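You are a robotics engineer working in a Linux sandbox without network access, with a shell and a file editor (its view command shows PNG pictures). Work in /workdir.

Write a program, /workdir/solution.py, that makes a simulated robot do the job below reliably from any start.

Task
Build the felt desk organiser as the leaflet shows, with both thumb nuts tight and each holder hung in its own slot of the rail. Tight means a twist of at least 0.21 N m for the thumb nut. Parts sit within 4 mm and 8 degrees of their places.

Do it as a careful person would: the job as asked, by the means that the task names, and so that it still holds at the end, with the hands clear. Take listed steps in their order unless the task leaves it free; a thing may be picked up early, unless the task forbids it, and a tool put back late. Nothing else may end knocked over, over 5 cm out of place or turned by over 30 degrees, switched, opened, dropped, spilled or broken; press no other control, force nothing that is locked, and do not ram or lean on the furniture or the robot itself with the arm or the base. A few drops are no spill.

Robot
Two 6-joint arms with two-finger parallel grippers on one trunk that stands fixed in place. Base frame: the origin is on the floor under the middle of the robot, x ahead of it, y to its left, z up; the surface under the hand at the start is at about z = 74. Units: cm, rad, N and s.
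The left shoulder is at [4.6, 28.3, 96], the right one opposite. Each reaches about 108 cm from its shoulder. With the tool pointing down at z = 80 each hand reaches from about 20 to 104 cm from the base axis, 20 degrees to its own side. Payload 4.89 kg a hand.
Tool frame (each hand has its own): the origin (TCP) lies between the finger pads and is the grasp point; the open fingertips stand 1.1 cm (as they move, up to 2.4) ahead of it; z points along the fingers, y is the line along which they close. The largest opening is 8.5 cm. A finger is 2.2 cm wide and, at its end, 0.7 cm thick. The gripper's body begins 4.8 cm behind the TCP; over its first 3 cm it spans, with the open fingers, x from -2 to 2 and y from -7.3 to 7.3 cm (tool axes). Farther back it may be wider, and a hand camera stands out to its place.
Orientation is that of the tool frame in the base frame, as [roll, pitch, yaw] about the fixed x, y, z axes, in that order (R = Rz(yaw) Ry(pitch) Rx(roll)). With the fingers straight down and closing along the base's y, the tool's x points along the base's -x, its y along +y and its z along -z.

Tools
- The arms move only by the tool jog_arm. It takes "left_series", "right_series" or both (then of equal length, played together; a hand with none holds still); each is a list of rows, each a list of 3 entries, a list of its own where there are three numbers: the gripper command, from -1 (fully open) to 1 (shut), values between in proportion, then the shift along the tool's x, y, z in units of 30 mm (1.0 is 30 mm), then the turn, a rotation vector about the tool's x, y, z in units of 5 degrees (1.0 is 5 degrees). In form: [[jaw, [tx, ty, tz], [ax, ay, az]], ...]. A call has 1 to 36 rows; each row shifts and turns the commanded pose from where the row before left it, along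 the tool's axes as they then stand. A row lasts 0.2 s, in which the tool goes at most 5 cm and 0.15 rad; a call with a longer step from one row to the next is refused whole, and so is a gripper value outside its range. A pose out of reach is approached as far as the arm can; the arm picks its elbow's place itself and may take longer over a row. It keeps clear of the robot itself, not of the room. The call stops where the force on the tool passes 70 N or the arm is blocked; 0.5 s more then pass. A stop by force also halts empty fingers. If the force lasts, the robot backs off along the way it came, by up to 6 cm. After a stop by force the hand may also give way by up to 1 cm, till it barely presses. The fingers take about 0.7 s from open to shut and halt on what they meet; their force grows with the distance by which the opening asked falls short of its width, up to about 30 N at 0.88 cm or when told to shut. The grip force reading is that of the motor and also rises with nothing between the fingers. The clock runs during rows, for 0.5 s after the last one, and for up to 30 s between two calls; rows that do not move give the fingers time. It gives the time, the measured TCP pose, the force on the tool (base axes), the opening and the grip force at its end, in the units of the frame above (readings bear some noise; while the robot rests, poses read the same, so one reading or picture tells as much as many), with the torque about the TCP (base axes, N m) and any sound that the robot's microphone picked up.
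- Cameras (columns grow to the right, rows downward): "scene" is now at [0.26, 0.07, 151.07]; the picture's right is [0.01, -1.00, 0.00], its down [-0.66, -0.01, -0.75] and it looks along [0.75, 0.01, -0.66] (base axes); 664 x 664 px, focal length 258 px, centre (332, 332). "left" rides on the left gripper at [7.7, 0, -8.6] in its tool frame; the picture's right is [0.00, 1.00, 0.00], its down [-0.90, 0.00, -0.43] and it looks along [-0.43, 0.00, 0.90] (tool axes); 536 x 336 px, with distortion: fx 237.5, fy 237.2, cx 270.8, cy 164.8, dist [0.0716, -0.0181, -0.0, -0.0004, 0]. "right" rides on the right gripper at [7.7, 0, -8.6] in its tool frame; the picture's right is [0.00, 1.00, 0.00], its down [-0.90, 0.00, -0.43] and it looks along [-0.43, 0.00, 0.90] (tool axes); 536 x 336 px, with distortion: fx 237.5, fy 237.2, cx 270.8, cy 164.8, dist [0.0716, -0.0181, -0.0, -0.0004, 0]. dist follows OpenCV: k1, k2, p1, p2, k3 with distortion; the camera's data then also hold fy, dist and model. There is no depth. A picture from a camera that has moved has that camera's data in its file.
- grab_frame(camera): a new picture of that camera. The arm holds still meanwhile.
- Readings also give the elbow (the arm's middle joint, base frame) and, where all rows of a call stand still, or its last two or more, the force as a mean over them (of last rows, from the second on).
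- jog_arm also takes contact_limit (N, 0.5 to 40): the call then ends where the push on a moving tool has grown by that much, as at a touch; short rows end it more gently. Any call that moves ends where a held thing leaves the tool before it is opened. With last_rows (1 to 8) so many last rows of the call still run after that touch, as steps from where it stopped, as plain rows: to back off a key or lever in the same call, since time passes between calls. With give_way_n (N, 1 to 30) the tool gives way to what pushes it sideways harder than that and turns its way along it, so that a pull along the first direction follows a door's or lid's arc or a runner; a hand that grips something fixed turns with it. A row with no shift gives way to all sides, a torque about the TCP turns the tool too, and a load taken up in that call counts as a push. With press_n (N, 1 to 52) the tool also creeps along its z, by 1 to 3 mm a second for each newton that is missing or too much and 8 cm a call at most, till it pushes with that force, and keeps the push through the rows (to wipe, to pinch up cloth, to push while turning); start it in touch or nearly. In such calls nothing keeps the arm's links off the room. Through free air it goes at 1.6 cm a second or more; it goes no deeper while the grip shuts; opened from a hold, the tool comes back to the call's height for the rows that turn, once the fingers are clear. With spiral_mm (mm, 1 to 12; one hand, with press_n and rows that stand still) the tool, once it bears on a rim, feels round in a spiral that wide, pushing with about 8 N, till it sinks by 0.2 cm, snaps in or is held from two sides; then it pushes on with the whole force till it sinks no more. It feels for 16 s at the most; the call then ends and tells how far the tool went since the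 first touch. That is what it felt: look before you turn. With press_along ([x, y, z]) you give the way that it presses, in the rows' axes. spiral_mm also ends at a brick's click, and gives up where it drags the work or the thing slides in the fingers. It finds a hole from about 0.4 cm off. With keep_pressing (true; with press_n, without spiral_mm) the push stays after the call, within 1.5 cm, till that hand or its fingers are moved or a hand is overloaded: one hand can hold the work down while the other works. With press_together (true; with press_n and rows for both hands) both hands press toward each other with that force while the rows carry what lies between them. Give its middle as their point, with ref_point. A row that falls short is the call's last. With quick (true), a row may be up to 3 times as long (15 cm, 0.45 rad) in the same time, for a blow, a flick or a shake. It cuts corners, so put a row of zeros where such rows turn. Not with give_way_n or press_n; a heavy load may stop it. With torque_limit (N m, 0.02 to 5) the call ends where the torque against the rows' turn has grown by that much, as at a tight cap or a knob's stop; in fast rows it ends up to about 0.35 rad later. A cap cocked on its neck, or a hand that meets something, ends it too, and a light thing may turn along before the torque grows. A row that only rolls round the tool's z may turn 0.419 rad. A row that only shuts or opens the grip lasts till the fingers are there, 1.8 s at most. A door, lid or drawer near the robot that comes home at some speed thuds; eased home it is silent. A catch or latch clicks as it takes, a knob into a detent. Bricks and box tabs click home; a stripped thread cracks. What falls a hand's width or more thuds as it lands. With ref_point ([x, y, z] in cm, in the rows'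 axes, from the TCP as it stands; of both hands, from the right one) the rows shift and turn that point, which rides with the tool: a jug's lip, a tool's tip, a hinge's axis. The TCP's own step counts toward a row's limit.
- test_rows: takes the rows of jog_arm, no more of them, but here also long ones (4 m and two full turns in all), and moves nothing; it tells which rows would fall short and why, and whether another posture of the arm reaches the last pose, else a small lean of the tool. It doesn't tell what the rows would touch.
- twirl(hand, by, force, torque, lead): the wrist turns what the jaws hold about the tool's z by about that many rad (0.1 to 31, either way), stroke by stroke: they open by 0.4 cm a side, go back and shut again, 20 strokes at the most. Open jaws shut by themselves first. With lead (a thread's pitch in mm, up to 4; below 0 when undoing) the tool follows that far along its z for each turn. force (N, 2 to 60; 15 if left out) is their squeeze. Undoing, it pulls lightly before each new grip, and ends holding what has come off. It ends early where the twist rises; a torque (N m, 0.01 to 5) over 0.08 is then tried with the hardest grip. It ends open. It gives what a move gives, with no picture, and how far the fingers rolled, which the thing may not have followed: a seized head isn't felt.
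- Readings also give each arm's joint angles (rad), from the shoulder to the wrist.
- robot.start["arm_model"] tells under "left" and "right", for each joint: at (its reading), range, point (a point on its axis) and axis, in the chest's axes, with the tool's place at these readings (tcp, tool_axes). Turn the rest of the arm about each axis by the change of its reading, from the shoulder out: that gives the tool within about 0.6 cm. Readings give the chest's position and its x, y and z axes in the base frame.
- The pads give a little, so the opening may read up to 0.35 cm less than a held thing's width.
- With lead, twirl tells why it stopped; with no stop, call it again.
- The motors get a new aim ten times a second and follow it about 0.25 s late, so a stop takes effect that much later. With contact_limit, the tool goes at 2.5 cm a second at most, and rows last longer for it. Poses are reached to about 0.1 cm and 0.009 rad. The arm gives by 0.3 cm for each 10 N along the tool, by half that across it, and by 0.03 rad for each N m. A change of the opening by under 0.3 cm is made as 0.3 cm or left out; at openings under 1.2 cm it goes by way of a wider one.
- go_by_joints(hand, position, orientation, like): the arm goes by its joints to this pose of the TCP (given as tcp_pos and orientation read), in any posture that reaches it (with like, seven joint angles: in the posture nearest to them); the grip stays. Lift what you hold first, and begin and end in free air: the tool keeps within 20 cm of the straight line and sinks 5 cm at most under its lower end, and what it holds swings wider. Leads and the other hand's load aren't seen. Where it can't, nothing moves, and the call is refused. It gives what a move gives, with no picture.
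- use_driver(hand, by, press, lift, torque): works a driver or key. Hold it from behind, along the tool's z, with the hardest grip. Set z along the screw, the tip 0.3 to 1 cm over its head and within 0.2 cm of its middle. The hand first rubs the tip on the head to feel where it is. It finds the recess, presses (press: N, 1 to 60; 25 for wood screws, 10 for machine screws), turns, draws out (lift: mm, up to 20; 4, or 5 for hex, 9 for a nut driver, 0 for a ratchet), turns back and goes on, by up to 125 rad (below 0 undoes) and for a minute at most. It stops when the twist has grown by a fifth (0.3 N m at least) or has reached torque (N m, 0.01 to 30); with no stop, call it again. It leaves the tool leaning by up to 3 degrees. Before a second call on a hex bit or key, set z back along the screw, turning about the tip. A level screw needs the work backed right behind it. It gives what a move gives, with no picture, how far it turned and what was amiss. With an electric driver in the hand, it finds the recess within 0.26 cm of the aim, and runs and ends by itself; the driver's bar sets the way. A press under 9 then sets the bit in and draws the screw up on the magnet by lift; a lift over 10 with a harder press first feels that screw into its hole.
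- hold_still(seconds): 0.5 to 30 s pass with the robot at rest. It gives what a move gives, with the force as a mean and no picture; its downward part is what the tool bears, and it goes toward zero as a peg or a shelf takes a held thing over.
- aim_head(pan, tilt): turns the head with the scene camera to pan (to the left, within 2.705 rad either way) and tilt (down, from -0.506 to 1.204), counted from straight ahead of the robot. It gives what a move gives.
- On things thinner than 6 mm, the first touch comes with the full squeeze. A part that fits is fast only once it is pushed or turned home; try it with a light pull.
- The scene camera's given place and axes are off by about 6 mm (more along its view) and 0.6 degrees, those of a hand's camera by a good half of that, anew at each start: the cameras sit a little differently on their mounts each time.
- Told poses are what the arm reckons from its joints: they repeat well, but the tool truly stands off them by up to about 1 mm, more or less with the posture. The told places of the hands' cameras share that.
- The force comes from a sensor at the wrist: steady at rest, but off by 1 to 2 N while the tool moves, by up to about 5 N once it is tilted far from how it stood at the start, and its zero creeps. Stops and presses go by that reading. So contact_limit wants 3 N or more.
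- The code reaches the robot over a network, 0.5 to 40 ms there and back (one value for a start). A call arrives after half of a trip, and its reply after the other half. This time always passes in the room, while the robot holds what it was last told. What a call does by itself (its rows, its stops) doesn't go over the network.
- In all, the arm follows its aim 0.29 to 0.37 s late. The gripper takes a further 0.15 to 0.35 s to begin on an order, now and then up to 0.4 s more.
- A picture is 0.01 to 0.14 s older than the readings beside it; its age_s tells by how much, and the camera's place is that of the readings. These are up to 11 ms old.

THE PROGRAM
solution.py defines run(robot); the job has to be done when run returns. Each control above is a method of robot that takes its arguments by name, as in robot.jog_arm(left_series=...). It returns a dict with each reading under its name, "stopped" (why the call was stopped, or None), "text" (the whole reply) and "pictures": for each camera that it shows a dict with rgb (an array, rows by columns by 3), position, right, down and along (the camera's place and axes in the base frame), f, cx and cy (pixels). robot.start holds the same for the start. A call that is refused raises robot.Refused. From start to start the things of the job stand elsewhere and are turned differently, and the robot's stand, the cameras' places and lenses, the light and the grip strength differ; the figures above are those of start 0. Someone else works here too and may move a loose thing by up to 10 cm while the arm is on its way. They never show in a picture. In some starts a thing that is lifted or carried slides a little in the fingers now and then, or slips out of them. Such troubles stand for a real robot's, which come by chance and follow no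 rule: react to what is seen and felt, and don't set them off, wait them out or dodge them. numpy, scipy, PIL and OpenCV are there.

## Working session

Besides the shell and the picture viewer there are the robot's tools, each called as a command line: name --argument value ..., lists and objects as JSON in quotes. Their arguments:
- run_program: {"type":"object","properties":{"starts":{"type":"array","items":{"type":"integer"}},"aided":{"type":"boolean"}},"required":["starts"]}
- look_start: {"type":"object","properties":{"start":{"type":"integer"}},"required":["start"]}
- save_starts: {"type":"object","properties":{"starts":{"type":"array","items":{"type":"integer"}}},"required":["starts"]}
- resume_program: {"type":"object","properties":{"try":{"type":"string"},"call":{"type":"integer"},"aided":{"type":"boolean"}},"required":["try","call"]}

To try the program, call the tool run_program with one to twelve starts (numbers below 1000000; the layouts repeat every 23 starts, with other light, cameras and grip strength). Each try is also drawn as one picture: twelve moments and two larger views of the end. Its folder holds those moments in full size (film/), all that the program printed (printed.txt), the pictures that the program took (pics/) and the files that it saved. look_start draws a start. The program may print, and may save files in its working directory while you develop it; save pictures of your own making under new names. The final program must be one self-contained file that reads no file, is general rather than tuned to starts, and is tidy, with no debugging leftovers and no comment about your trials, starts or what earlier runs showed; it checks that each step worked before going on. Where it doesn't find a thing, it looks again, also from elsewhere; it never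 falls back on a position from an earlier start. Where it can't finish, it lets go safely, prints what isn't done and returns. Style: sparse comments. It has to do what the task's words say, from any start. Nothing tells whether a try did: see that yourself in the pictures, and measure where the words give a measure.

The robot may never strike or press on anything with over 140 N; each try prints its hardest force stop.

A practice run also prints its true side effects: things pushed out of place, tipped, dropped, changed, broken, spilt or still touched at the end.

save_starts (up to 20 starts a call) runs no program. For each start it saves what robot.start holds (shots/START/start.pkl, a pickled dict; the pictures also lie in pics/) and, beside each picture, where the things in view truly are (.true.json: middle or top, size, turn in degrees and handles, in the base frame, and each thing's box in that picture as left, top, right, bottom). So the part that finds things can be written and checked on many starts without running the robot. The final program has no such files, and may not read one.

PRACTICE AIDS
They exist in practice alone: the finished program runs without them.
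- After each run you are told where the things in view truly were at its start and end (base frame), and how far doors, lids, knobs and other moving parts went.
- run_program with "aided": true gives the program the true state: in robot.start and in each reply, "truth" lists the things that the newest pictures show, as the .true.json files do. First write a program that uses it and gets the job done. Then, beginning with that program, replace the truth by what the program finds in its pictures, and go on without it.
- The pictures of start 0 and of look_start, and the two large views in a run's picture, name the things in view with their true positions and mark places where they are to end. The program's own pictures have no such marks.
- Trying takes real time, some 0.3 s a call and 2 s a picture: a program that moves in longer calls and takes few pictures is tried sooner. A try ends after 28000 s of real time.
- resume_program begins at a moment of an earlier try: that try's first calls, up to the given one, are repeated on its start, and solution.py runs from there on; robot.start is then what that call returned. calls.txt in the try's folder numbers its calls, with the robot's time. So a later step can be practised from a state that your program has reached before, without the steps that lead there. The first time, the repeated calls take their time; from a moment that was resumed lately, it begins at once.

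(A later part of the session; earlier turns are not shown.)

```bash
cd /workdir; cat dev/src/a_geometry.py dev/src/b_parts.py
```

```text
"""Builds the felt desk organiser. Lengths are in cm, poses are 4x4 matrices in the base frame."""
from functools import cached_property, partial
from itertools import product

import cv2
import numpy as np
from numpy.linalg import inv, norm
from scipy.linalg import block_diag
from scipy.spatial import ConvexHull
from scipy.spatial.transform import Rotation

TABLE = 74.0
X, Y, Z = EYE = np.eye(3)
DOWN = np.diag([-1.0, 1.0, -1.0])
RNG = np.random.default_rng(0)


# Geometry

def rot(vector):
    vector = np.asarray(vector, float)
    return Rotation.from_rotvec(vector.reshape(-1, 3)).as_matrix().reshape(vector.shape + (3,))


def about(axis, degrees):
    return rot(np.radians(degrees)[..., None] * axis)


def rotvec(R):
    return Rotation.from_matrix(R[..., :3, :3].reshape(-1, 3, 3)).as_rotvec().reshape(R.shape[:-2] + (3,))


def pose(p=(0, 0, 0), R=EYE):
    p = np.asarray(p, float)
    T = np.zeros(np.broadcast_shapes(p.shape[:-1], R.shape[:-2]) + (4, 4))
    T[..., :3, :3], T[..., :3, 3], T[..., 3, 3] = R, p, 1
    return T


def carry(T, points):
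    return points @ T[..., :3, :3].swapaxes(-1, -2) + T[..., None, :3, 3]


def place(T, point):
    return T[..., :3, :3] @ np.asarray(point, float) + T[..., :3, 3]


def unit(v):
    return v / np.maximum(norm(v, axis=-1, keepdims=True), 1e-9)


def dot(a, b):
    return (a * b).sum(-1)


def nudged(T, step, pivot):
    """T shifted by step[:3] and turned by step[3:] about a point, all in base axes."""
    R = rot(step[..., 3:])
    return pose(pivot + step[..., :3] - (R @ pivot[..., None])[..., 0], R) @ T


def apart(A, B, point=(0, 0, 0)):
    """Distance at a point and angle in degrees between two poses."""
    return norm(place(A, point) - place(B, point), axis=-1), np.degrees(norm(rotvec(inv(A) @ B), axis=-1))


class Solids:
    """Rounded boxes: poses (..., n, 4, 4) and sizes (..., n, 4), three half lengths and a radius."""

    def __init__(self, T, size):
        self.T, self.size = T, size

    @classmethod
    def boxes(cls, rows):
        rows = np.array([list(r) + [0] * (7 - len(r)) for r in rows], float).reshape(-1, 7)
        low, high, radius = rows[:, 0:6:2], rows[:, 1:6:2], rows[:, 6:]
        return cls(pose((low + high) / 2), np.c_[(high - low) / 2 - radius, radius])

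    @classmethod
    def join(cls, groups):
        groups = list(groups)
        batch = np.broadcast_shapes(*(g.T.shape[:-3] for g in groups))
        return cls(np.concatenate([np.broadcast_to(g.T, batch + g.T.shape[-3:]) for g in groups], -3),
                   np.concatenate([np.broadcast_to(g.size, batch + g.size.shape[-2:]) for g in groups], -2))

    def __add__(self, other):
        return Solids.join([self, other])

    def __getitem__(self, which):
        return Solids(self.T[..., which, :, :], self.size[..., which, :])

    def at(self, T):
        return Solids(T[..., None, :, :] @ self.T, self.size)

    def flat(self):
        return Solids(self.T.reshape(-1, 4, 4), np.broadcast_to(self.size, self.T.shape[:-2] + (4,)).reshape(-1, 4))

    def corners(self):
        signs = np.array(list(product((-1, 1), repeat=3)))
        return carry(self.T, signs * (self.size[..., None, :3] + self.size[..., None, 3:]))

    def lowest(self):
        return (self.T[..., 2, 3] - dot(abs(self.T[..., 2, :3]), self.size[..., :3]) - self.size[..., 3]).min(-1)

    def gap(self, fixed, far=3.0):
        """Clearance to fixed solids for each pose of this batch, by separating axes."""
        own = self.flat()
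        turn, half = fixed.T[:, :3, :3], fixed.size[:, :3]
        centre = (own.T[None, :, :3, 3] - fixed.T[:, None, :3, 3]) @ turn
        outside = centre - np.clip(centre, -half[:, None], half[:, None])
        reach = norm(own.size[:, :3], axis=1) + own.size[:, 3] + fixed.size[:, 3:] + far
        j, i = np.nonzero(dot(outside, outside) < reach ** 2)
        sides = own.T[i, :3, :3].swapaxes(1, 2) @ turn[j]
        crossed = np.cross(EYE[None, :, None], sides[:, None]).reshape(-1, 9, 3)
        axes = np.concatenate([np.broadcast_to(EYE, sides.shape), sides, crossed, outside[j, i][:, None]], 1)
        length = norm(axes, axis=2)
        space = (abs(axes @ centre[j, i][..., None]) - abs(axes) @ half[j][..., None]
                 - abs(axes @ sides.swapaxes(1, 2)) @ own.size[i, :3, None])[..., 0]
        space = np.where(length > 1e-4, space / np.maximum(length, 1e-4), -np.inf).max(1)
        result = np.full(len(own.T), float(far))
        np.minimum.at(result, i, space - own.size[i, 3] - fixed.size[j, 3])
        return result.reshape(self.T.shape[:-2]).min(-1)

    def contain(self, points):
        local = (points - self.T[:, None, :3, 3]) @ self.T[:, :3, :3]
        return (abs(local) < self.size[:, None, :3] + self.size[:, None, 3:]).all(2).any(0)

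    def hide(self, points, eye, grow=-0.04):
        """Which points are out of the eye's sight."""
        turn, half = self.T[:, :3, :3], self.size[:, :3] + 0.75 * self.size[:, 3:] + grow
        mid = points.mean(0)
        way = unit(mid - eye)
        along = np.clip((self.T[:, :3, 3] - eye) @ way, 0, norm(mid - eye))
        off = norm(self.T[:, :3, 3] - eye - along[:, None] * way, axis=1)
        near = off < norm(half, axis=1) + norm(points - mid, axis=1).max()
        turn, half, centre = turn[near], half[near][:, None], self.T[near][:, None, :3, 3]
        start = (eye - centre) @ turn
        ray = (points - eye) @ turn
        ray[abs(ray) < 1e-9] = 1e-9
        middle, spread = -start / ray, abs(half / ray)
        a, b = middle - spread, middle + spread
        enter = np.maximum(np.maximum(a[..., 0], a[..., 1]), a[..., 2])
        leave = np.minimum(np.minimum(b[..., 0], b[..., 1]), b[..., 2])
        return ((leave > np.maximum(enter, 0)) & (enter < 1)).any(0)


def tip_ahead(width):
    return np.sqrt(32.5 - (width / 2 - 0.6) ** 2) - 3.27


def hand_solids(width, spare=0.0):
    """The gripper as it opens from a width by some more, in the tool frame; fingers first, the camera last."""
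    w, t, wide = width / 2, tip_ahead(width), min(width + spare, 8.5) / 2
    sides = [(1.1, wide + 0.8, t - 1.0, t), (1.1, wide + 1.4, t - 3.9, t - 1.0), (2.0, wide + 1.7, -4.8, t - 3.8),
             (1.4, wide + 3.1, -4.8, t - 4.4)]
    rows = [(-x, x, *sorted((s * w, s * y)), low, high) for x, y, low, high in sides for s in (-1, 1)]
    links, body = 4.8 + 0.6 * wide, 6.5 + 0.2 * wide
    return Solids.boxes(rows + [(-1.4, 1.4, -links, links, -5.5, t - 5.8), (-2, 2, -body, body, -9.5, -4.8),
                                (-3.8, 3.8, -3.8, 3.8, -16, -7.6, 2.6), (-5.3, -2.5, -2, 2, -12.8, -9.1),
                                (3, 10.1, -2.4, 2.4, -13.2, -8.5)])


def between(A, B, t):
    t = np.asarray(t, float)[..., None]
    return pose(A[..., :3, 3] * (1 - t) + B[..., :3, 3] * t, A[..., :3, :3] @ rot(rotvec(inv(A) @ B) * t))


def straight(A, B, step=1.0):
    distance, angle = apart(A, B)
    return between(A, B, np.linspace(0, 1, 2 + int(distance / step + angle / 4)))


# Parts. An edge sample is a point, its tangent and, on a cylinder's outline, a signed radius.

ROD, PLATE, RIB, POST_TOP, ROD_TOP = 15.55, 0.8, 1.4, 16.1, 18.0


def line(a, b, radius=0.0):
    a, b = np.array(a, float), np.array(b, float)
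    length = norm(b - a)
    n = int(np.ceil(min(length / 0.3, 3 + length / 0.9)))
    points = a + (np.arange(n)[:, None] + 1) / (n + 1) * (b - a)
    return np.vstack([np.c_[points, np.tile([*unit(b - a), r], (n, 1))] for r in {radius, -radius}])


def ring(x, y, z, radius, n=10):
    a = np.arange(n) * 2 * np.pi / n
    c, s, o = np.cos(a), np.sin(a), np.zeros(n)
    return np.c_[x + radius * c, y + radius * s, o + z, -s, c, o, o]


def rim(x0, x1, y0, y1, z, corner=0.0):
    return np.vstack([line((x0 + corner, y, z), (x1 - corner, y, z)) for y in (y0, y1)]
                     + [line((x, y0 + corner, z), (x, y1 - corner, z)) for x in (x0, x1)])


def block(x0, x1, y0, y1, z0, z1, corner=0.0):
    uprights = [line((x, y, z0), (x, y, z1), corner)
                for x in (x0 + corner, x1 - corner) for y in (y0 + corner, y1 - corner)]
    return np.vstack([rim(x0, x1, y0, y1, z, corner) for z in (z0, z1)] + uprights)


def chain(*points):
    return np.vstack([line(a, b) for a, b in zip(points, points[1:])])


class Shape:
    """A kind of part. A grip is (closing axis, its two faces, where the pads may bear, where to aim them)."""

    def __init__(self, colour, boxes, edges, grips=(), twins=(), middle=None):
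        self.colour, self.grips = colour, grips
        self.solids = Solids.boxes(boxes)
        self.edges = np.vstack(edges)
        self.corners = self.solids.corners().reshape(-1, 3)
        half, centres = self.solids.size[:, :3] + self.solids.size[:, 3:], self.solids.T[:, :3, 3]
        self.weight_at = np.average(centres, 0, half.prod(1))
        box = RNG.choice(len(half), 80, p=half.prod(1) / half.prod(1).sum())
        self.filling = centres[box] + half[box] * RNG.uniform(-1, 1, (80, 3))
        self.middle = (self.corners.min(0) + self.corners.max(0)) / 2 if middle is None else np.array(middle)
        self.radius = norm(self.corners - self.middle, axis=1).max()
        self.twins = self.turned([EYE, *twins])
        self.rests = self.resting_poses()

    @cached_property
    def grasps(self):
        return grasps_of(self)

    def turned(self, rotations):
        R = np.array(rotations)
        return pose(self.middle - R @ self.middle, R)

    def resting_poses(self):
        """The ways it can lie on a level top, the upright one first."""
        hull = ConvexHull(self.corners)
        planes = np.unique(hull.equations.round(3), axis=0)
        rests = []
        for plane in sorted(planes, key=lambda p: p[2]):
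            up = -unit(plane[:3])
            if any((self.twins[:, :3, :3] @ T[2, :3] @ up).max() > 0.999 for T in rests):
                continue
            T = pose(R=Rotation.align_vectors([Z], [up])[0].as_matrix())
            points = carry(T, self.corners)
            T[:3, 3] = -np.r_[place(T, self.middle)[:2], points[:, 2].min()]
            points, weight = carry(T, self.corners), place(T, self.weight_at)
            foot = ConvexHull(points[points[:, 2] < 0.03, :2]).equations
            if -(foot @ np.r_[weight[:2], 1]).max() > 0.06 * weight[2]:
                rests.append(T)
        return np.array(rests)


class Grasps:
    """Ways to hold a shape: tool poses in its frame, with their widths and how poor they are."""

    def __init__(self, groups):
        self.T, self.width, self.poor = map(np.concatenate, zip(*groups))

    def hands(self, which, spare):
        widths, index = np.unique(self.width[which], return_inverse=True)
        hands = [hand_solids(w, spare) for w in widths]
        return Solids(np.array([h.T for h in hands])[index], np.array([h.size for h in hands])[index])


def grasps_of(shape):
    found = []
    pad = np.mgrid[-1:1.01:0.125, -3.4:0:0.125].reshape(2, -1).T
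    for axis, (low, high), patches, aims in shape.grips:
        width, plane = high - low, np.delete(EYE, axis, 0)
        tips, ways, poor = [], [], []
        for aim, angle in product(aims, np.radians(np.arange(0, 360, 15))):
            way = np.array([np.cos(angle), np.sin(angle)])
            ahead = np.sign(way) * (np.arange(2) == abs(way).argmax())
            deepest = ((shape.corners @ plane.T - aim) @ ahead).max() - 0.2 - 1.1 * abs(way).min()
            for depth in np.unique(np.minimum((-0.2, 0.5, 1.2), deepest / abs(way).max())):
                tip = aim + depth * way
                a, b = (tip + pad @ [[-way[1], way[0]], way]).T
                on = np.any([(a > p[0]) & (a < p[1]) & (b > p[2]) & (b < p[3]) for p in patches], 0)
                if on.sum() / 64 > 0.7:
                    lever = norm(np.array([a[on].mean(), b[on].mean()]) - plane @ shape.weight_at)
                    tips.append(tip @ plane + EYE[axis] * (low + high) / 2)
                    ways.append(way @ plane)
                    poor.append(0.35 / np.sqrt(a[on].var() + b[on].var()) + 64 / on.sum() + 0.15 * lever)
        tips, ways, poor = np.array(tips), np.array(ways), np.array(poor)
        for closing in (EYE[axis], -EYE[axis]):
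            R = np.stack([np.cross(closing, ways), closing + 0 * ways, ways], 2)
            T = pose(tips - ways * tip_ahead(width), R)
            ok = hand_solids(width + 0.2).at(T).gap(shape.solids) > 0.05
            turns = shape.twins[:12:2] if shape is NUT else shape.twins[:1]
            found += [(turn @ T[ok], np.full(ok.sum(), width), poor[ok]) for turn in turns]
    return Grasps(found)


HALF_TURNS = [about(axis, 180) for axis in EYE]


def base_shape():
    plate, rib = (-17.25, 17.25, -6.83, 3.15, 0, PLATE), (-14.5, 14.5, -0.43, 0.43, PLATE, RIB)
    rods = [(x - 0.3, x + 0.3, -0.3, 0.3, PLATE - 0.3, ROD_TOP, 0.3) for x in (-ROD, ROD)]
    edges = [block(*plate, 1.0), block(*rib)] + [line((x, 0, PLATE + 0.3), (x, 0, 17), 0.29) for x in (-ROD, ROD)]
    return Shape("dark", [plate, rib] + rods, edges, middle=(0, -1.84, 0.4))


def post_shape():
    h = POST_TOP - PLATE
    edges = [ring(0, 0, h, 0.35), ring(0, 0, 0, 0.55)]
    for z, w in ((0, 0.5), (h, 0.73)):
        corners = [(1, w), (1.8, w), (1.8, 1.1), (-1, 1.1), (-1, -1.1), (1.8, -1.1), (1.8, -w), (1, -w), (1, w)]
        edges.append(chain(*[(x, y, z) for x, y in corners]))
    for s in (-1, 1):
        edges += [line((x, s * 1.1, 0), (x, s * 1.1, h)) for x in (-1, 1.8)]
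        edges.append(chain((1.8, s * 0.5, 0), (1.8, s * 0.5, h - 0.8), (1.8, s * 0.73, h)))
    heights = (13.5, 11.5, 8.5)
    grips = [(1, (-1.1, 1.1), [(-1, 1.8, 0, h)], [(0.3, z) for z in heights]),
             (0, (-1.0, 1.8), [(-1.1, 1.1, 0, h)], [(0, z) for z in heights])]
    return Shape("metal", [(-1, 1, -1.1, 1.1, 0, h), (1, 1.8, 0.55, 1.1, 0, h), (1, 1.8, -1.1, -0.55, 0, h)],
                 edges, grips)


ALONG = (0, -3, 3, -7, 7)


def panel_shape(colour, h):
    box = (-14.4, 14.4, -0.45, 0.45, 0, h)
    grips = [(1, (-0.45, 0.45), [(-14.4, 14.4, 0, h)], list(product(ALONG, (1.8, h - 1.8)))),
             (2, (0, h), [(-14.4, 14.4, -0.45, 0.45)], list(product(ALONG, [0])))]
    return Shape(colour, [box], [block(*box)], grips, HALF_TURNS)


def bar_shape():
    box = (-16.7, 16.7, -1.1, 1.1, 0, 1)
    holes = [ring(x, 0, z, 0.37) for x in (-ROD, ROD) for z in (-0.001, 1.001)]
    grips = [(1, (-1.1, 1.1), [(-16.7, 16.7, 0, 1)], list(product(ALONG, [0.5]))),
             (2, (0, 1), [(-16.7, 16.7, -1.1, 1.1)], list(product(ALONG, [0])))]
    return Shape("white", [box], [block(*box)] + holes, grips, HALF_TURNS)


SLOTS = {"pen cup": -9.9, "clip dish": -3.3, "marker pocket": 3.3, "cable hook": 9.9}


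def rail_shape():
    edges = [line((-14.2, 0.45, 0), (14.2, 0.45, 0)), line((-14.2, -0.45, 0), (14.2, -0.45, 0)),
             line((-13.4, -1.2, 0.5), (13.4, -1.2, 0.5)), line((-13.4, -1.2, 2.4), (13.4, -1.2, 2.4)),
             line((-14.4, 0.45, 2.4), (14.4, 0.45, 2.4))]
    for s in (-1, 1):
        corners = [(s * 14.4, 0.45), (s * 14.4, -0.45), (s * 13.4, -0.45), (s * 13.4, -1.2)]
        edges += [chain(*[(x, y, 2.4) for x, y in corners])] + [line((x, y, 0.35), (x, y, 2.4)) for x, y in corners]
    edges += [rim(x - 1.5, x + 1.5, -0.95, -0.45, z) for x in SLOTS.values() for z in (0.35, 2.4)]
    grips = [(1, (-1.2, 0.45), [(-13.4, 13.4, 0.5, 2.4)], list(product(ALONG, [1.3]))),
             (2, (0, 2.4), [(-14.4, 14.4, -0.45, 0.45)], list(product(ALONG, [0])))]
    return Shape("metal", [(-14.4, 14.4, -0.45, 0.45, 0, 2.4), (-13.4, 13.4, -1.2, -0.45, 0.35, 2.4)], edges, grips)


def nut_shape():
    edges = [ring(0, 0, 1.6, 1.35, 24), ring(0, 0, 0.5, 1.37, 24), ring(0, 0, 0, 0.8, 12), ring(0, 0, -0.001, 0.38, 8),
             line((0, 0, 0.5), (0, 0, 1.6), 1.38), line((0, 0, 0), (0, 0, 0.5), 0.8)]
    shape = Shape("dark", [(-1.4, 1.4, -1.4, 1.4, 0.5, 1.6, 0.55), (-0.8, 0.8, -0.8, 0.8, 0, 0.8, 0.4)], edges,
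                  [(1, (-1.4, 1.4), [(-0.8, 0.8, 0.5, 1.6)], [(0, 0.95)])], about(Z, np.arange(15, 360, 15)))
    shape.rests = pose([(0, 0, 0), (0, 0, 1.6), (-1.05, 0, 1.38)], about(Y, np.array([0, 180, 90])))
    return shape


def hanger(h):
    """The bridge and tongue on a holder's back."""
    boxes = [(-1.2, 1.2, 0, 0.74, h - 0.3, h), (-1.2, 1.2, 0.43, 0.74, h - 1.55, h)]
    return boxes, [block(*boxes[1])] + [line((x, 0, h), (x, 0.43, h)) for x in (-1.2, 1.2)]


def holder_shape(colour, d, h):
    boxes, edges = hanger(h)
    boxes += [(-2.05, 2.05, -0.2, 0, 0, h), (-2.05, 2.05, -d, 0.2 - d, 0, h), (-2.2, 2.2, 0.1 - d, -0.1, 0, 0.2),
              (-2.3, -2.1, 0.25 - d, -0.25, 0, h), (2.1, 2.3, 0.25 - d, -0.25, 0, h)]
    outer = block(-2.29, 2.29, -d, 0, 0, h, 0.4)
    edges += [outer[(outer[:, 1] < -0.01) | (outer[:, 2] < h - 0.01) | (abs(outer[:, 0]) > 1.2)],
              rim(-2.1, 2.1, 0.19 - d, -0.19, h, 0.3)]
    aims = [(y, z) for y in (-d / 2, -2.1) for z in (h - 1.5, h / 2, 1.3)]
    grips = [(0, (-2.3, 2.3), [(0.3 - d, -0.3, 0, h)], aims),
             (1, (-d, 0), [(-2, 2, 0, h - 1.6)], [(x, z) for x in (-1, 0, 1) for z in (0.8, h / 2 - 0.6)]),
             (1, (-d, 0.74), [(-1.2, 1.2, h - 1.55, h)], [(0, h - 1.2)])]
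    return Shape(colour, boxes, edges, grips, middle=(0, -d / 2, h / 2))


def hook_shape():
    w, d, t, h = 1.39, 3.33, 0.37, 5.0
    boxes, edges = hanger(h)
    walls = [(-t, 0, 0, h), (-d, 0, 0, 0.55), (-d, t - d, 0, 2.3)]
    profile = [(0, 0), (0, h), (-t, h), (-t, 0.55), (t - d, 0.55), (t - d, 2.3), (-d, 2.3), (-d, 0), (0, 0)]
    edges += [chain(*[(x, y, z) for y, z in profile]) for x in (-w, w)]
    edges += [line((-w, y, z), (w, y, z)) for y, z in profile[2:]]
    grips = [(0, (-w, w), walls, [(-2.4, 0.7), (-1.7, 1.0), (-0.9, 0.8), (-0.2, 2.5)]),
             (1, (-d, 0), [(-w, w, 0, 2.3)], [(0, 1.2)])]
    return Shape("red", boxes + [(-w, w, *wall) for wall in walls], edges, grips, middle=(0, -d / 2, h / 2))


def fixture_shape(boxes, colour="wood"):
    return Shape(colour, boxes, [block(*box) for box in boxes])


POST, NUT = post_shape(), nut_shape()
SHAPES = {"base": base_shape(), "wide panel": panel_shape("blue", 7.2), "narrow panel": panel_shape("teal", 5.0),
          "top bar": bar_shape(), "rail": rail_shape(), "first post": POST, "second post": POST,
          "pen cup": holder_shape("orange", 4.15, 7.5), "clip dish": holder_shape("yellow", 3.95, 3.2),
          "marker pocket": holder_shape("green", 2.78, 5.5), "cable hook": hook_shape(),
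          "first nut": NUT, "second nut": NUT}
LEAFLET = fixture_shape([(-21.5, 21.5, -0.3, 9, 0, 30)], "white")
PEG_HOLDER = fixture_shape([(-5.5, 5.5, -3, 3, 0, 1.8)] + [(x - .3, x + .3, -.3, .3, 1.8, 4.1) for x in (-3.25, 3.25)])
SLOTTED_HOLDER = fixture_shape([(x - 1.5, x + 1.5, -6.4, 6.2, 0, 2.2) for x in (-6, 6)])


class Thing:
    """A part or fixture with its believed pose. Parts that are mounted on it move with it."""

    def __init__(self, name, shape, T=None):
        self.name, self.shape, self.T, self.lost = name, shape, T, T is None
        self.mounted, self.shots = [], []

    def move(self, T):
        for part in self.mounted:
            part.T = T @ inv(self.T) @ part.T
        self.T = T

    def solids(self):
        return Solids.join(t.shape.solids.at(t.T) for t in [self] + self.mounted)

    def edges(self):
        return np.vstack([np.c_[carry(t.T, t.shape.edges[:, :3]), t.shape.edges[:, 3:6] @ t.T[:3, :3].T,
                                t.shape.edges[:, 6]] for t in [self] + self.mounted])

    def centre(self):
        return place(self.T, self.shape.middle)

    def lowest(self):
        return self.shape.solids.at(self.T).lowest()


def solids_of(things):
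    return Solids.join([Solids.boxes([])] + [t.solids() for t in things])
```

```bash
cd /workdir; cat dev/src/c_vision.py
```

```text
# Seeing

HUES = {"red": (2, 14), "orange": (-50, 15), "yellow": (-87, 11), "green": (-147, 14), "teal": (174, 6),
        "blue": (155, 7)}
GREYS = {"dark": (0.0, -0.25), "white": (0.1, 0.35), "metal": (-0.4, -0.1)}
CELL, CORNER, CELLS = 0.5, np.array([54.0, -72.0, TABLE + 0.1]), np.array([132, 268, 40])
RESTING = np.array([1.0, 1.0, 0.001, 1e-4, 1e-4, 0.2])
FREE = np.array([1.0, 1.0, 1.0, 0.2, 0.2, 0.2])
SHAKE = np.array([0.05, 0.05, 0.05, 0.001, 0.001, 0.001])
SURE = 0.55
MOUNT = np.array([0.3, 0.3, 0.4, 0.007, 0.007, 0.007])


def ramp(value, zero, one):
    return np.clip((value - zero) / (one - zero), 0, 1)


def sample(image, u, v, how=cv2.INTER_LINEAR):
    return cv2.remap(image, np.float32(u), np.float32(v), how)


class Camera:
    """What has been learnt about a hand camera: its error of mounting and the colour it gives the table."""

    def __init__(self):
        self.error = np.zeros(6)
        self.wood = np.array([110.0, 95.0, 80.0])


class Shot:
    def __init__(self, picture, camera, arms):
        u, _, vt = np.linalg.svd(np.array([picture[k] for k in ("right", "down", "along")], float).T)
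        self.told = pose(picture["position"], u @ vt)
        self.camera, self.arms, self.shake = camera, arms, np.zeros(6)
        self.image = np.float32(picture["rgb"])
        self.focal = np.float32([picture["f"], picture.get("fy", picture["f"])])
        self.centre = np.float32([picture["cx"], picture["cy"]])
        self.lens = [float(k) for k in picture.get("dist", [0] * 5)]
        self.size = np.array(self.image.shape[1::-1])
        self.cache = {}
        self.settle()
        table = np.c_[np.mgrid[64:102:1.5, -56:30:1.5].reshape(2, -1).T, np.full(26 * 58, TABLE)]
        uv, ok = self.project(table)
        ok &= ~arms.hide(table, self.eye)
        seen = self.image[uv[ok, 1].astype(int), uv[ok, 0].astype(int)] + 4
        tone = np.log(seen[:, 0] / seen[:, 2])
        seen = seen[abs(tone - np.log(camera.wood[0] / camera.wood[2])) < 0.22]
        if len(seen) > 60:
            light = np.percentile(seen[:, 1], 55)
            camera.wood = light * np.median(seen / seen[:, 1:2], 0)
        self.wood = camera.wood

    def settle(self):
        error = self.camera.error + self.shake
        T = self.told @ pose(error[:3], rot(error[3:]))
        self.R, self.eye = T[:3, :3], T[:3, 3]

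    def project(self, points, border=2):
        c = (points - self.eye.astype(points.dtype)) @ self.R.astype(points.dtype)
        depth = np.maximum(c[..., 2], 0.5)
        x, y = c[..., 0] / depth, c[..., 1] / depth
        r = np.minimum(x * x + y * y, 2.5)
        k1, k2, p1, p2, k3 = self.lens
        g = 1 + r * (k1 + r * (k2 + r * k3))
        u = (x * g + 2 * p1 * x * y + p2 * (r + 2 * x * x)) * self.focal[0] + self.centre[0]
        v = (y * g + p1 * (r + 2 * y * y) + 2 * p2 * x * y) * self.focal[1] + self.centre[1]
        ok = (depth > 3) & (u > border) & (v > border) & (u < self.size[0] - border) & (v < self.size[1] - border)
        return np.stack([u, v], -1), ok

    def tint(self, colour):
        """For each pixel, how well it goes with a colour."""
        if colour not in self.cache:
            level = np.log((cv2.GaussianBlur(self.image, (0, 0), 0.7) + 4) / np.float32(self.wood))
            a, b, light = level[..., 0] - level[..., 1], level[..., 2] - level[..., 1], level.mean(2)
            if colour in HUES:
                hue, width = HUES[colour]
                off = abs((np.degrees(np.arctan2(b, a)) - hue + 180) % 360 - 180)
                fit = ramp(off, width + 6, width) * ramp(np.hypot(a, b), 0.28, 0.48)
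            elif colour in GREYS:
                fit = ramp(np.hypot(a + 0.15, b - 0.18), 0.16, 0.09) * ramp(light, *GREYS[colour])
            else:
                fit = ramp(np.hypot(a, b), 0.13, 0.07)
            self.cache[colour] = np.float32(fit)
        return self.cache[colour]

    def rays(self):
        uv = np.mgrid[1.5:self.size[1]:4, 1.5:self.size[0]:4][::-1].transpose(1, 2, 0)
        flat = (uv - self.centre) / self.focal
        flat /= 1 + self.lens[0] * 0.7 * dot(flat, flat)[..., None]
        return unit(np.dstack([flat, np.ones(flat.shape[:2])])) @ self.R.T

    def unblocked(self):
        """For each pixel, whether it looks past the robot's arms."""
        if "unblocked" not in self.cache:
            rays = self.rays()
            clear = ~self.arms.hide(self.eye + 45 * rays.reshape(-1, 3), self.eye, 0.05)
            self.cache["unblocked"] = cv2.resize(np.float32(clear).reshape(rays.shape[:2]), tuple(self.size))
        return self.cache["unblocked"]

    def unexplained(self, table, known):
        """For each pixel, whether it looks at the table's top rather than past it or at a known solid."""
        rays = self.rays()
        cell = (self.eye + rays * (TABLE - self.eye[2]) / np.minimum(rays[..., 2:], -0.01) - CORNER) / CELL
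        mask = cv2.resize(sample(np.float32(table), cell[..., 1], cell[..., 0]), tuple(self.size))
        for uv in self.project(known.corners())[0]:
            cv2.fillConvexPoly(mask, cv2.convexHull(np.int32(uv.round().clip(-9999, 9999))), 0.0)
        return mask

    def match(self, edges, own, others, span):
        """Looks across each visible edge sample for the edge in the picture."""
        tangent = edges[:, 3:6]
        across = np.cross(tangent, unit(edges[:, :3] - self.eye))
        points = edges[:, :3] + edges[:, 6:] * unit(across)
        uv, ok = self.project(points, 6)
        ok &= dot(across, across) > 0.08
        for solids, grow in ((own, -0.04), (others, 0.08), (self.arms, 0.08)):
            if ok.any():
                ok[ok] = ~solids.hide(points[ok], self.eye, grow)
        if ok.sum() < 4:
            return None
        points, uv = points[ok], uv[ok]
        slope = (self.project(points[:, None] + 0.01 * EYE)[0] - uv[:, None]) / 0.01
        along = unit((tangent[ok][:, None] @ slope)[:, 0])
        normal = along[:, ::-1] * (-1, 1)
        steps = np.arange(-span - 1, span + 1.01, 0.5)
        at = uv[:, None] + steps[:, None] * normal[:, None]
        profile = sum(sample(self.image, *(at + k * along[:, None]).transpose(2, 0, 1), cv2.INTER_CUBIC)
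                      for k in (-1.4, 0, 1.4)) / 3
        change = profile[:, 2:] - profile[:, :-2]
        change = np.sqrt(dot(change, change) * 100 / (profile[:, 1:-1].mean(2).clip(0) + 15))
        a, b, c, steps = change[:, :-2], change[:, 1:-1], change[:, 2:], steps[2:-2]
        merit = np.where((b >= a) & (b > c) & (b > 4), np.sqrt(b) * np.exp(-0.5 * (steps / (0.6 * span)) ** 2), 0)
        best = np.arange(len(uv)), merit.argmax(1)
        offset = steps[best[1]] + 0.25 * (a - c)[best] / np.minimum((a - 2 * b + c)[best], -1e-6)
        strength = np.where(merit[best] > 0, b[best], 0)
        return points, (slope @ normal[..., None])[..., 0], np.where(strength > 0, offset, 0), strength, uv, normal


def trust(uv, normal):
    """Weights for edge samples: their errors go together, and edges that run side by side get mixed up."""
    across, along = ((uv @ way.T - dot(uv, way)).T for way in (normal, normal[:, ::-1] * (-1, 1)))
    mixed = (abs(normal @ normal.T) > 0.98) & (abs(along) < 6) & (abs(across) > 0.35) & (abs(across) < 2.6)
    weights = np.where(mixed.any(1), 0.12, 1.0)
    return weights * min(1, 50 / weights.sum())


def adjust(things, doubts, shots, others, spans, shake=False, calibrate=False, careful=False):
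    """Fits the poses of things to the edges in the shots, and if asked the cameras' poses with them."""
    cameras = list({id(s.camera): s.camera for s in shots}.values()) if calibrate else []
    shaken = shots if shake else []
    doubts = list(doubts) + [SHAKE] * len(shaken) + [MOUNT] * len(cameras)
    stiff = block_diag(*(np.diag(d ** -2.0) if d.ndim == 1 else inv(d) for d in doubts))
    moved = np.zeros((len(things), 6))
    for span in spans:
        rows, offsets, weights = [np.zeros((0, len(stiff)))], [[]], [[]]
        for i, thing in enumerate(things):
            edges, own, rest = thing.edges(), thing.solids(), others + solids_of(things[:i] + things[i + 1:])
            for j, shot in enumerate(shots):
                found = shot.match(edges, own, rest, span)
                if found is None:
                    continue
                points, slope, offset, strength, uv, normal = found
                row = np.zeros((len(points), len(stiff) // 6, 6))
                row[:, i] = np.c_[slope, np.cross(points - thing.centre(), slope)]
                view = -np.c_[slope @ shot.R, np.cross(points - shot.eye, slope) @ shot.R]
                if shake:
                    row[:, len(things) + j] = view
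                if calibrate:
                    row[:, len(things) + len(shaken) + cameras.index(shot.camera)] = view
                rows.append(row.reshape(len(points), -1))
                offsets.append(offset)
                weights.append(np.minimum(strength / 25, 1) * (trust(uv, normal) if careful else 1))
        J, offset, weight = np.vstack(rows), np.concatenate(offsets), np.concatenate(weights)
        so_far = np.concatenate([moved.ravel()] + [s.shake for s in shaken] + [c.error for c in cameras])
        step = np.zeros(len(stiff))
        for loose in (0.6, 0.3, 0.25, 0.25):
            w = weight / (1 + ((offset - J @ step) / (loose * span)) ** 2)
            step = np.linalg.solve(J.T @ (J * w[:, None]) + stiff, J.T @ (w * offset) - stiff @ so_far)
        steps = iter(step.reshape(-1, 6))
        moved += step[:moved.size].reshape(-1, 6)
        for thing in things:
            thing.move(nudged(thing.T, next(steps), thing.centre()))
        for shot in shaken:
            shot.shake = shot.shake + next(steps)
        for camera in cameras:
            camera.error = camera.error + next(steps)
        for shot in shaken or shots * calibrate:
            shot.settle()


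def support(thing, shots, others):
    """The share of the visible edge samples that the shots bear out, and how many are visible."""
    edges, own = thing.edges(), thing.solids()
    found = [f for f in (shot.match(edges, own, others, 1.5) for shot in shots) if f]
    marks = np.concatenate([[]] + [np.exp(-(f[2] / 0.9) ** 2) * ramp(f[3], 3, 11) for f in found])
    return marks.sum() / (len(marks) + 5), len(marks)


def skin(shape, R, count=90):
    """Points that show the shape's colour when it is turned by R, and points just beside it that do not."""
    rng, solids = np.random.default_rng(1), shape.solids
    half = solids.size[:, :3] + 0.75 * solids.size[:, 3:]
    faces = half.prod(1)[:, None] / half
    area = (faces * (1 if shape.colour in HUES else abs(R[2]) + 1e-4)).ravel()
    box, axis = np.divmod(rng.choice(len(area), 12 * count, p=area / area.sum()), 3)
    spot = rng.uniform(-1, 1, (len(box), 3))
    spot[np.arange(len(box)), axis] = rng.choice((-1, 1), len(box)) if shape.colour in HUES else np.sign(R[2, axis])
    points = solids.T[box, :3, 3] + spot * np.maximum(half[box] - 0.1, 0)
    beside = points + np.c_[unit(rng.normal(size=(len(box), 2))) * 1.3, np.zeros(len(box))] @ R
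    level, level_beside = points @ R[:2].T, beside @ R[:2].T
    clear = norm(level_beside[:, None] - level[:400], axis=2).min(1) > 0.8
    return points[:count], np.resize(beside[clear], (count // 2, 3))


def colour_match(thing, shots, others):
    points = carry(thing.T, skin(thing.shape, thing.T[:3, :3])[0])
    marks = [[]]
    for shot in shots:
        uv, ok = shot.project(points)
        ok &= ~(others + shot.arms).hide(points, shot.eye, 0.1)
        marks.append(shot.tint(thing.shape.colour)[uv[ok, 1].round().astype(int), uv[ok, 0].round().astype(int)])
    marks = np.concatenate(marks)
    return marks.sum() / (len(marks) + 1)


def colour_covered(thing, shots):
    """How much of the colour around the thing lies within its outline."""
    inside, total = 0.0, 1.0
    for shot in shots:
        uv, ok = shot.project(thing.solids().corners())
        if ok.any():
            low = np.maximum(uv.min((0, 1)) - 7, 0).astype(int)
            high = np.minimum(uv.max((0, 1)) + 8, shot.size).astype(int)
            tint = shot.tint(thing.shape.colour)[low[1]:high[1], low[0]:high[0]] > 0.7
            outline = np.zeros(tint.shape, np.uint8)
            for corners in np.int32(((uv - low) * 16).clip(-99999, 99999)):
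                cv2.fillConvexPoly(outline, cv2.convexHull(corners), 1, shift=4)
            inside, total = inside + (tint * outline).sum(), total + tint.sum()
    return inside / total


class Space:
    """A grid over the table that tells how far the shots agree on a colour at each place."""

    def __init__(self, shots, table=None):
        self.shots = shots
        self.points = np.float32(np.indices(CELLS).reshape(3, -1).T * CELL + CORNER)
        self.maps = [shot.project(self.points)[0].reshape(CELLS[0], -1, 2) for shot in shots]
        self.seen = self.gather(shot.unblocked() for shot in shots) + 0.4
        self.table = self.table_top() if table is None else table

    def gather(self, images):
        return sum(cv2.remap(image, uv, None, cv2.INTER_LINEAR) for image, uv in zip(images, self.maps)).ravel()

    def ground(self, colour):
        return (self.gather(s.tint(colour) * s.unblocked() for s in self.shots) / self.seen).reshape(CELLS)[..., 0]

    def table_top(self):
        wood = cv2.morphologyEx(np.uint8(self.ground("wood") > 0.6), cv2.MORPH_OPEN, np.ones((3, 3)))
        _, labels, stats, _ = cv2.connectedComponentsWithStats(wood)
        wood = np.uint8(labels == 1 + stats[1:, cv2.CC_STAT_AREA].argmax())
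        box = cv2.boxPoints(cv2.minAreaRect(cv2.findNonZero(wood)))
        return cv2.fillConvexPoly(0 * wood, np.int32(box.round()), 1)

    def leaflets(self):
        """The poses of the leaflets, each from the long line where its foot meets the table."""
        white, found = cv2.morphologyEx(self.ground("metal"), cv2.MORPH_CLOSE, np.ones((3, 3))), []
        x, y = np.mgrid[-50:51, -50:51] * CELL
        yaws, responses = np.radians(np.arange(-36, 37, 2)), []
        for yaw in yaws:
            behind, along = x * np.cos(yaw) + y * np.sin(yaw), abs(y * np.cos(yaw) - x * np.sin(yaw))
            kernel = 2.0 * ((behind > 0) & (behind < 4) & (along < 21)) - ((abs(behind) < 4) & (along < 24))
            responses.append(cv2.filter2D(white, -1, np.float32(kernel), borderType=cv2.BORDER_REPLICATE))
        responses = np.array(responses) * self.table * (CORNER[0] + CELL * np.arange(CELLS[0]) > 90)[:, None]
        while responses.max() > 220:
            turn, *cell = np.unravel_index(responses.argmax(), responses.shape)
            foot = np.r_[CORNER[:2] + CELL * np.array(cell), TABLE]
            found.append(pose(foot, rot((yaws[turn] - np.pi / 2) * Z) @ about(X, -27)))
            responses[..., max(0, cell[1] - 76):cell[1] + 76] = 0
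        return found

    def agreement(self, colour, things):
        alike = solids_of(t for t in things if t.shape is LEAFLET or colour in GREYS and t.shape.colour in GREYS)
        share = self.gather(s.tint(colour) * s.unblocked() * (0.5 + 0.5 * s.unexplained(self.table, alike))
                            for s in self.shots) / self.seen
        cells = np.flatnonzero(share > 0.2)
        share[cells[solids_of(things).contain(self.points[cells])]] = 0.2
        return (share.reshape(CELLS) ** 2 * self.table[..., None]).ravel()

    def propose(self, shape, things, count, leaning=False):
        """Likely poses of a shape, found by letting many guesses climb the colour's agreement."""
        share = self.agreement(shape.colour, things)
        if share.max() < 0.1:
            return []
        cells = np.flatnonzero(share > 0.3 * share.max())
        crowd = cv2.blur(np.float32(share.reshape(CELLS) ** 2).sum(2), (15, 15)).ravel()
        chance = share[cells] ** 2 / np.sqrt(crowd[cells // CELLS[2]] + 0.02)
        rests = shape.rests
        if leaning:
            rests = pose(R=Rotation.random(60, random_state=RNG).as_matrix())
            rests[:30, :3, :3] = rot(RNG.normal(size=(30, 3)) * 0.25) @ RNG.choice(shape.rests, 30)[:, :3, :3]
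        skins = np.float32([np.vstack(skin(shape, T[:3, :3], 60)) for T in rests])
        weights = np.r_[np.full(60, 1 / 60), np.full(30, -0.8 / 30)]
        strides = np.array([CELLS[1] * CELLS[2], CELLS[2], 1])

        def score(T, kind):
            index = ((carry(np.float32(T), skins[kind]) - np.float32(CORNER)) / CELL + 0.5).astype(int)
            return share[np.clip(index, 0, CELLS - 1) @ strides] @ weights

        def grounded(T, raised):
            low = shape.solids.at(T).lowest() - TABLE
            T[:, 2, 3] += np.clip(low, 0, np.where(raised, 19 if leaning else 2.2, 0)) - low
            return T

        n = 12000
        kind, raised = RNG.integers(len(rests), size=n), RNG.random(n) < (0.7 if leaning else 0.35)
        T = pose(R=about(Z, RNG.uniform(0, 360, n))) @ rests[kind]
        anchor = carry(T, skins[kind, RNG.integers(60, size=n)][:, None])[:, 0]
        T[:, :3, 3] += self.points[RNG.choice(cells, n, p=chance / chance.sum())] - anchor
        T = grounded(T, raised)
        value = score(T, kind)
        swing = np.array([1, 1, 0.6, leaning / shape.radius, leaning / shape.radius, 1 / shape.radius])
        for keep, rounds, size in ((900, 14, 1.2), (300, 20, 0.7), (160, 30, 0.3)):
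            region = place(T, shape.middle)[:, :2] // 12 @ (1, 50)
            crowding = ranks(2 * kind + raised, value) + 2 * ranks(region, value)
            chosen = np.argsort(crowding * 0.4 / keep - value)[:keep]
            T, kind, raised, value = T[chosen], kind[chosen], raised[chosen], value[chosen]
            for _ in range(rounds):
                step = RNG.normal(size=(keep, 6)) * swing * size * (RNG.random((keep, 6)) < 0.6)
                step[:, :2] += T[:, :2, 0] * RNG.normal(size=(keep, 1)) * size * shape.radius / 12
                trial = grounded(nudged(T, step, place(T, shape.middle)), raised)
                trial_value = score(trial, kind)
                better = trial_value > value
                T[better], value[better] = trial[better], trial_value[better]
        found, values = [], []
        for i in np.argsort(-value):
            if value[i] > 0.3 * value.max() and is_new(shape, T[i], found, 1.0, 25):
                values.append(value[i] - 0.04 * sum(apart(T[i], U, shape.middle)[0] < 6 for U in found))
                found.append(T[i])
        return [found[i] for i in np.argsort(values)[::-1][:count]]


def ranks(groups, value):
    """Each value's place within its group, from the top."""
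    order = np.lexsort((-value, groups))
    rank = np.empty(len(order))
    rank[order] = np.arange(len(order)) - np.searchsorted(groups[order], groups[order])
    return rank


def is_new(shape, T, known, distance, angle):
    if not known:
        return True
    off, turn = apart((T @ shape.twins)[:, None], np.array(known), shape.middle)
    return not ((off < distance) & (turn < angle)).any()


def levelled(shape, T):
    """The nearest pose in which the shape lies level, and how many degrees that is away."""
    ups = (shape.twins[:, None, :3, :3] @ shape.rests[:, 2, :3, None]).reshape(-1, 3)
    up = T[:3, :3] @ ups[np.argmax(ups @ T[2, :3])]
    angle = np.arccos(min(up[2], 1))
    return nudged(T, np.r_[0, 0, 0, unit(np.cross(up, Z)) * angle], place(T, shape.middle)), np.degrees(angle)


def at_height(shape, T, height):
    return pose((TABLE + height - shape.solids.at(T).lowest()) * Z) @ T


def doubt_of(thing):
    """How freely a fit may move the thing: if it lies level it stays level, and on the table it stays there."""
    T, angle = levelled(thing.shape, thing.T)
    if angle > 0.7:
        return FREE
    raised = thing.lowest() > TABLE + 0.25
    thing.move(T if raised else at_height(thing.shape, T, 0))
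    return RESTING + [0, 0, 0.5 * raised, 0, 0, 0]


def merit(thing, shots, others):
    if others.contain(carry(thing.T, thing.shape.filling)).mean() > 0.3 or thing.lowest() < TABLE - 0.5:
        return 0.0
    share, count = support(thing, shots, others)
    value = share * count / (count + 15) * (0.4 + 0.6 * ramp(colour_match(thing, shots, others), 0.1, 0.7))
    if thing.shape.colour in HUES:
        value *= 0.5 + 0.5 * colour_covered(thing, shots) ** 4
    return value


def best_shots(thing, shots, count=6):
    """The shots that show most of the thing from nearest."""
    points = carry(thing.T, thing.shape.edges[::8, :3])

    def worth(shot):
        uv, ok = shot.project(points)
        return shot.unblocked()[uv[ok, 1].astype(int), uv[ok, 0].astype(int)].sum() / norm(shot.eye - thing.centre())

    return shots if len(shots) <= count else sorted(shots, key=worth)[-count:]


def best_fit(shape, guesses, shots, others, doubt=None, spans=(5, 3, 2)):
    """Each guess fitted to the edges, as (merit, pose) with the best first."""
    results = []
    for T in guesses:
        trial = Thing("", shape, T)
        useful = best_shots(trial, shots)
        adjust([trial], [doubt_of(trial) if doubt is None else doubt], useful, others, spans)
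        results.append((merit(trial, useful, others), trial.T))
    return sorted(results, key=lambda r: -r[0])


def lookalikes(shape, T):
    """The poses that fill nearly the same space as T."""
    extent = np.ptp(shape.corners, axis=0)
    turns = [R for R in Rotation.create_group("O").as_matrix().round()
             if abs(abs(R) @ extent - extent).max() < 1.45]
    found = [T]
    for other in T @ shape.turned(turns):
        if is_new(shape, other, found, 9, 20):
            found.append(other)
    return found + [T @ pose(X * d) for d in (-1.4, -0.7, 0.7, 1.4) if shape.radius > 12]


def jiggled(shape, T, size, leaning=False):
    swing = np.array([1, 1, leaning, leaning / shape.radius, leaning / shape.radius, 1 / max(shape.radius, 3)])
    return nudged(T, RNG.normal(size=6) * swing * size, place(T, shape.middle))


def polish(shape, guesses, shots, others, leaning=False):
    """The best of the guesses and of its lookalikes, with its merit."""
    doubt = FREE if leaning else None
    results = best_fit(shape, guesses, shots, others, doubt)
    for attempt in range(4):
        best = results[0][1]
        guesses = lookalikes(shape, best)
        if not leaning:
            height = shape.solids.at(best).lowest() - TABLE
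            level = [T for T, angle in (levelled(shape, T) for T in guesses) if angle < 30]
            guesses = [at_height(shape, T, h) for T in level for h in ((0, height) if height > 0.25 else (0,))]
            guesses += [pose(d * Z) @ best for d in (-0.5, 0.5, 1) if height + d > 0.3]
        if attempt:
            guesses = [jiggled(shape, T, 0.3, leaning) for T in guesses * (1 + 8 // len(guesses))]
        results = sorted(results + best_fit(shape, guesses, shots, others, doubt), key=lambda r: -r[0])
        if results[0][0] > SURE and not is_new(shape, results[0][1], [best], 0.25, 5):
            break
    on_table = [r for r in results if shape.solids.at(r[1]).lowest() < TABLE + 0.25 and r[0] > 0.95 * results[0][0]]
    return (on_table or results)[0]


def search(shape, space, things, leaning=False):
    """The best pose for a shape anywhere in the space, among other things, with its merit."""
    guesses = space.propose(shape, things, 14, leaning)
    return polish(shape, guesses, space.shots, solids_of(things), leaning) if guesses else (0.0, None)
```

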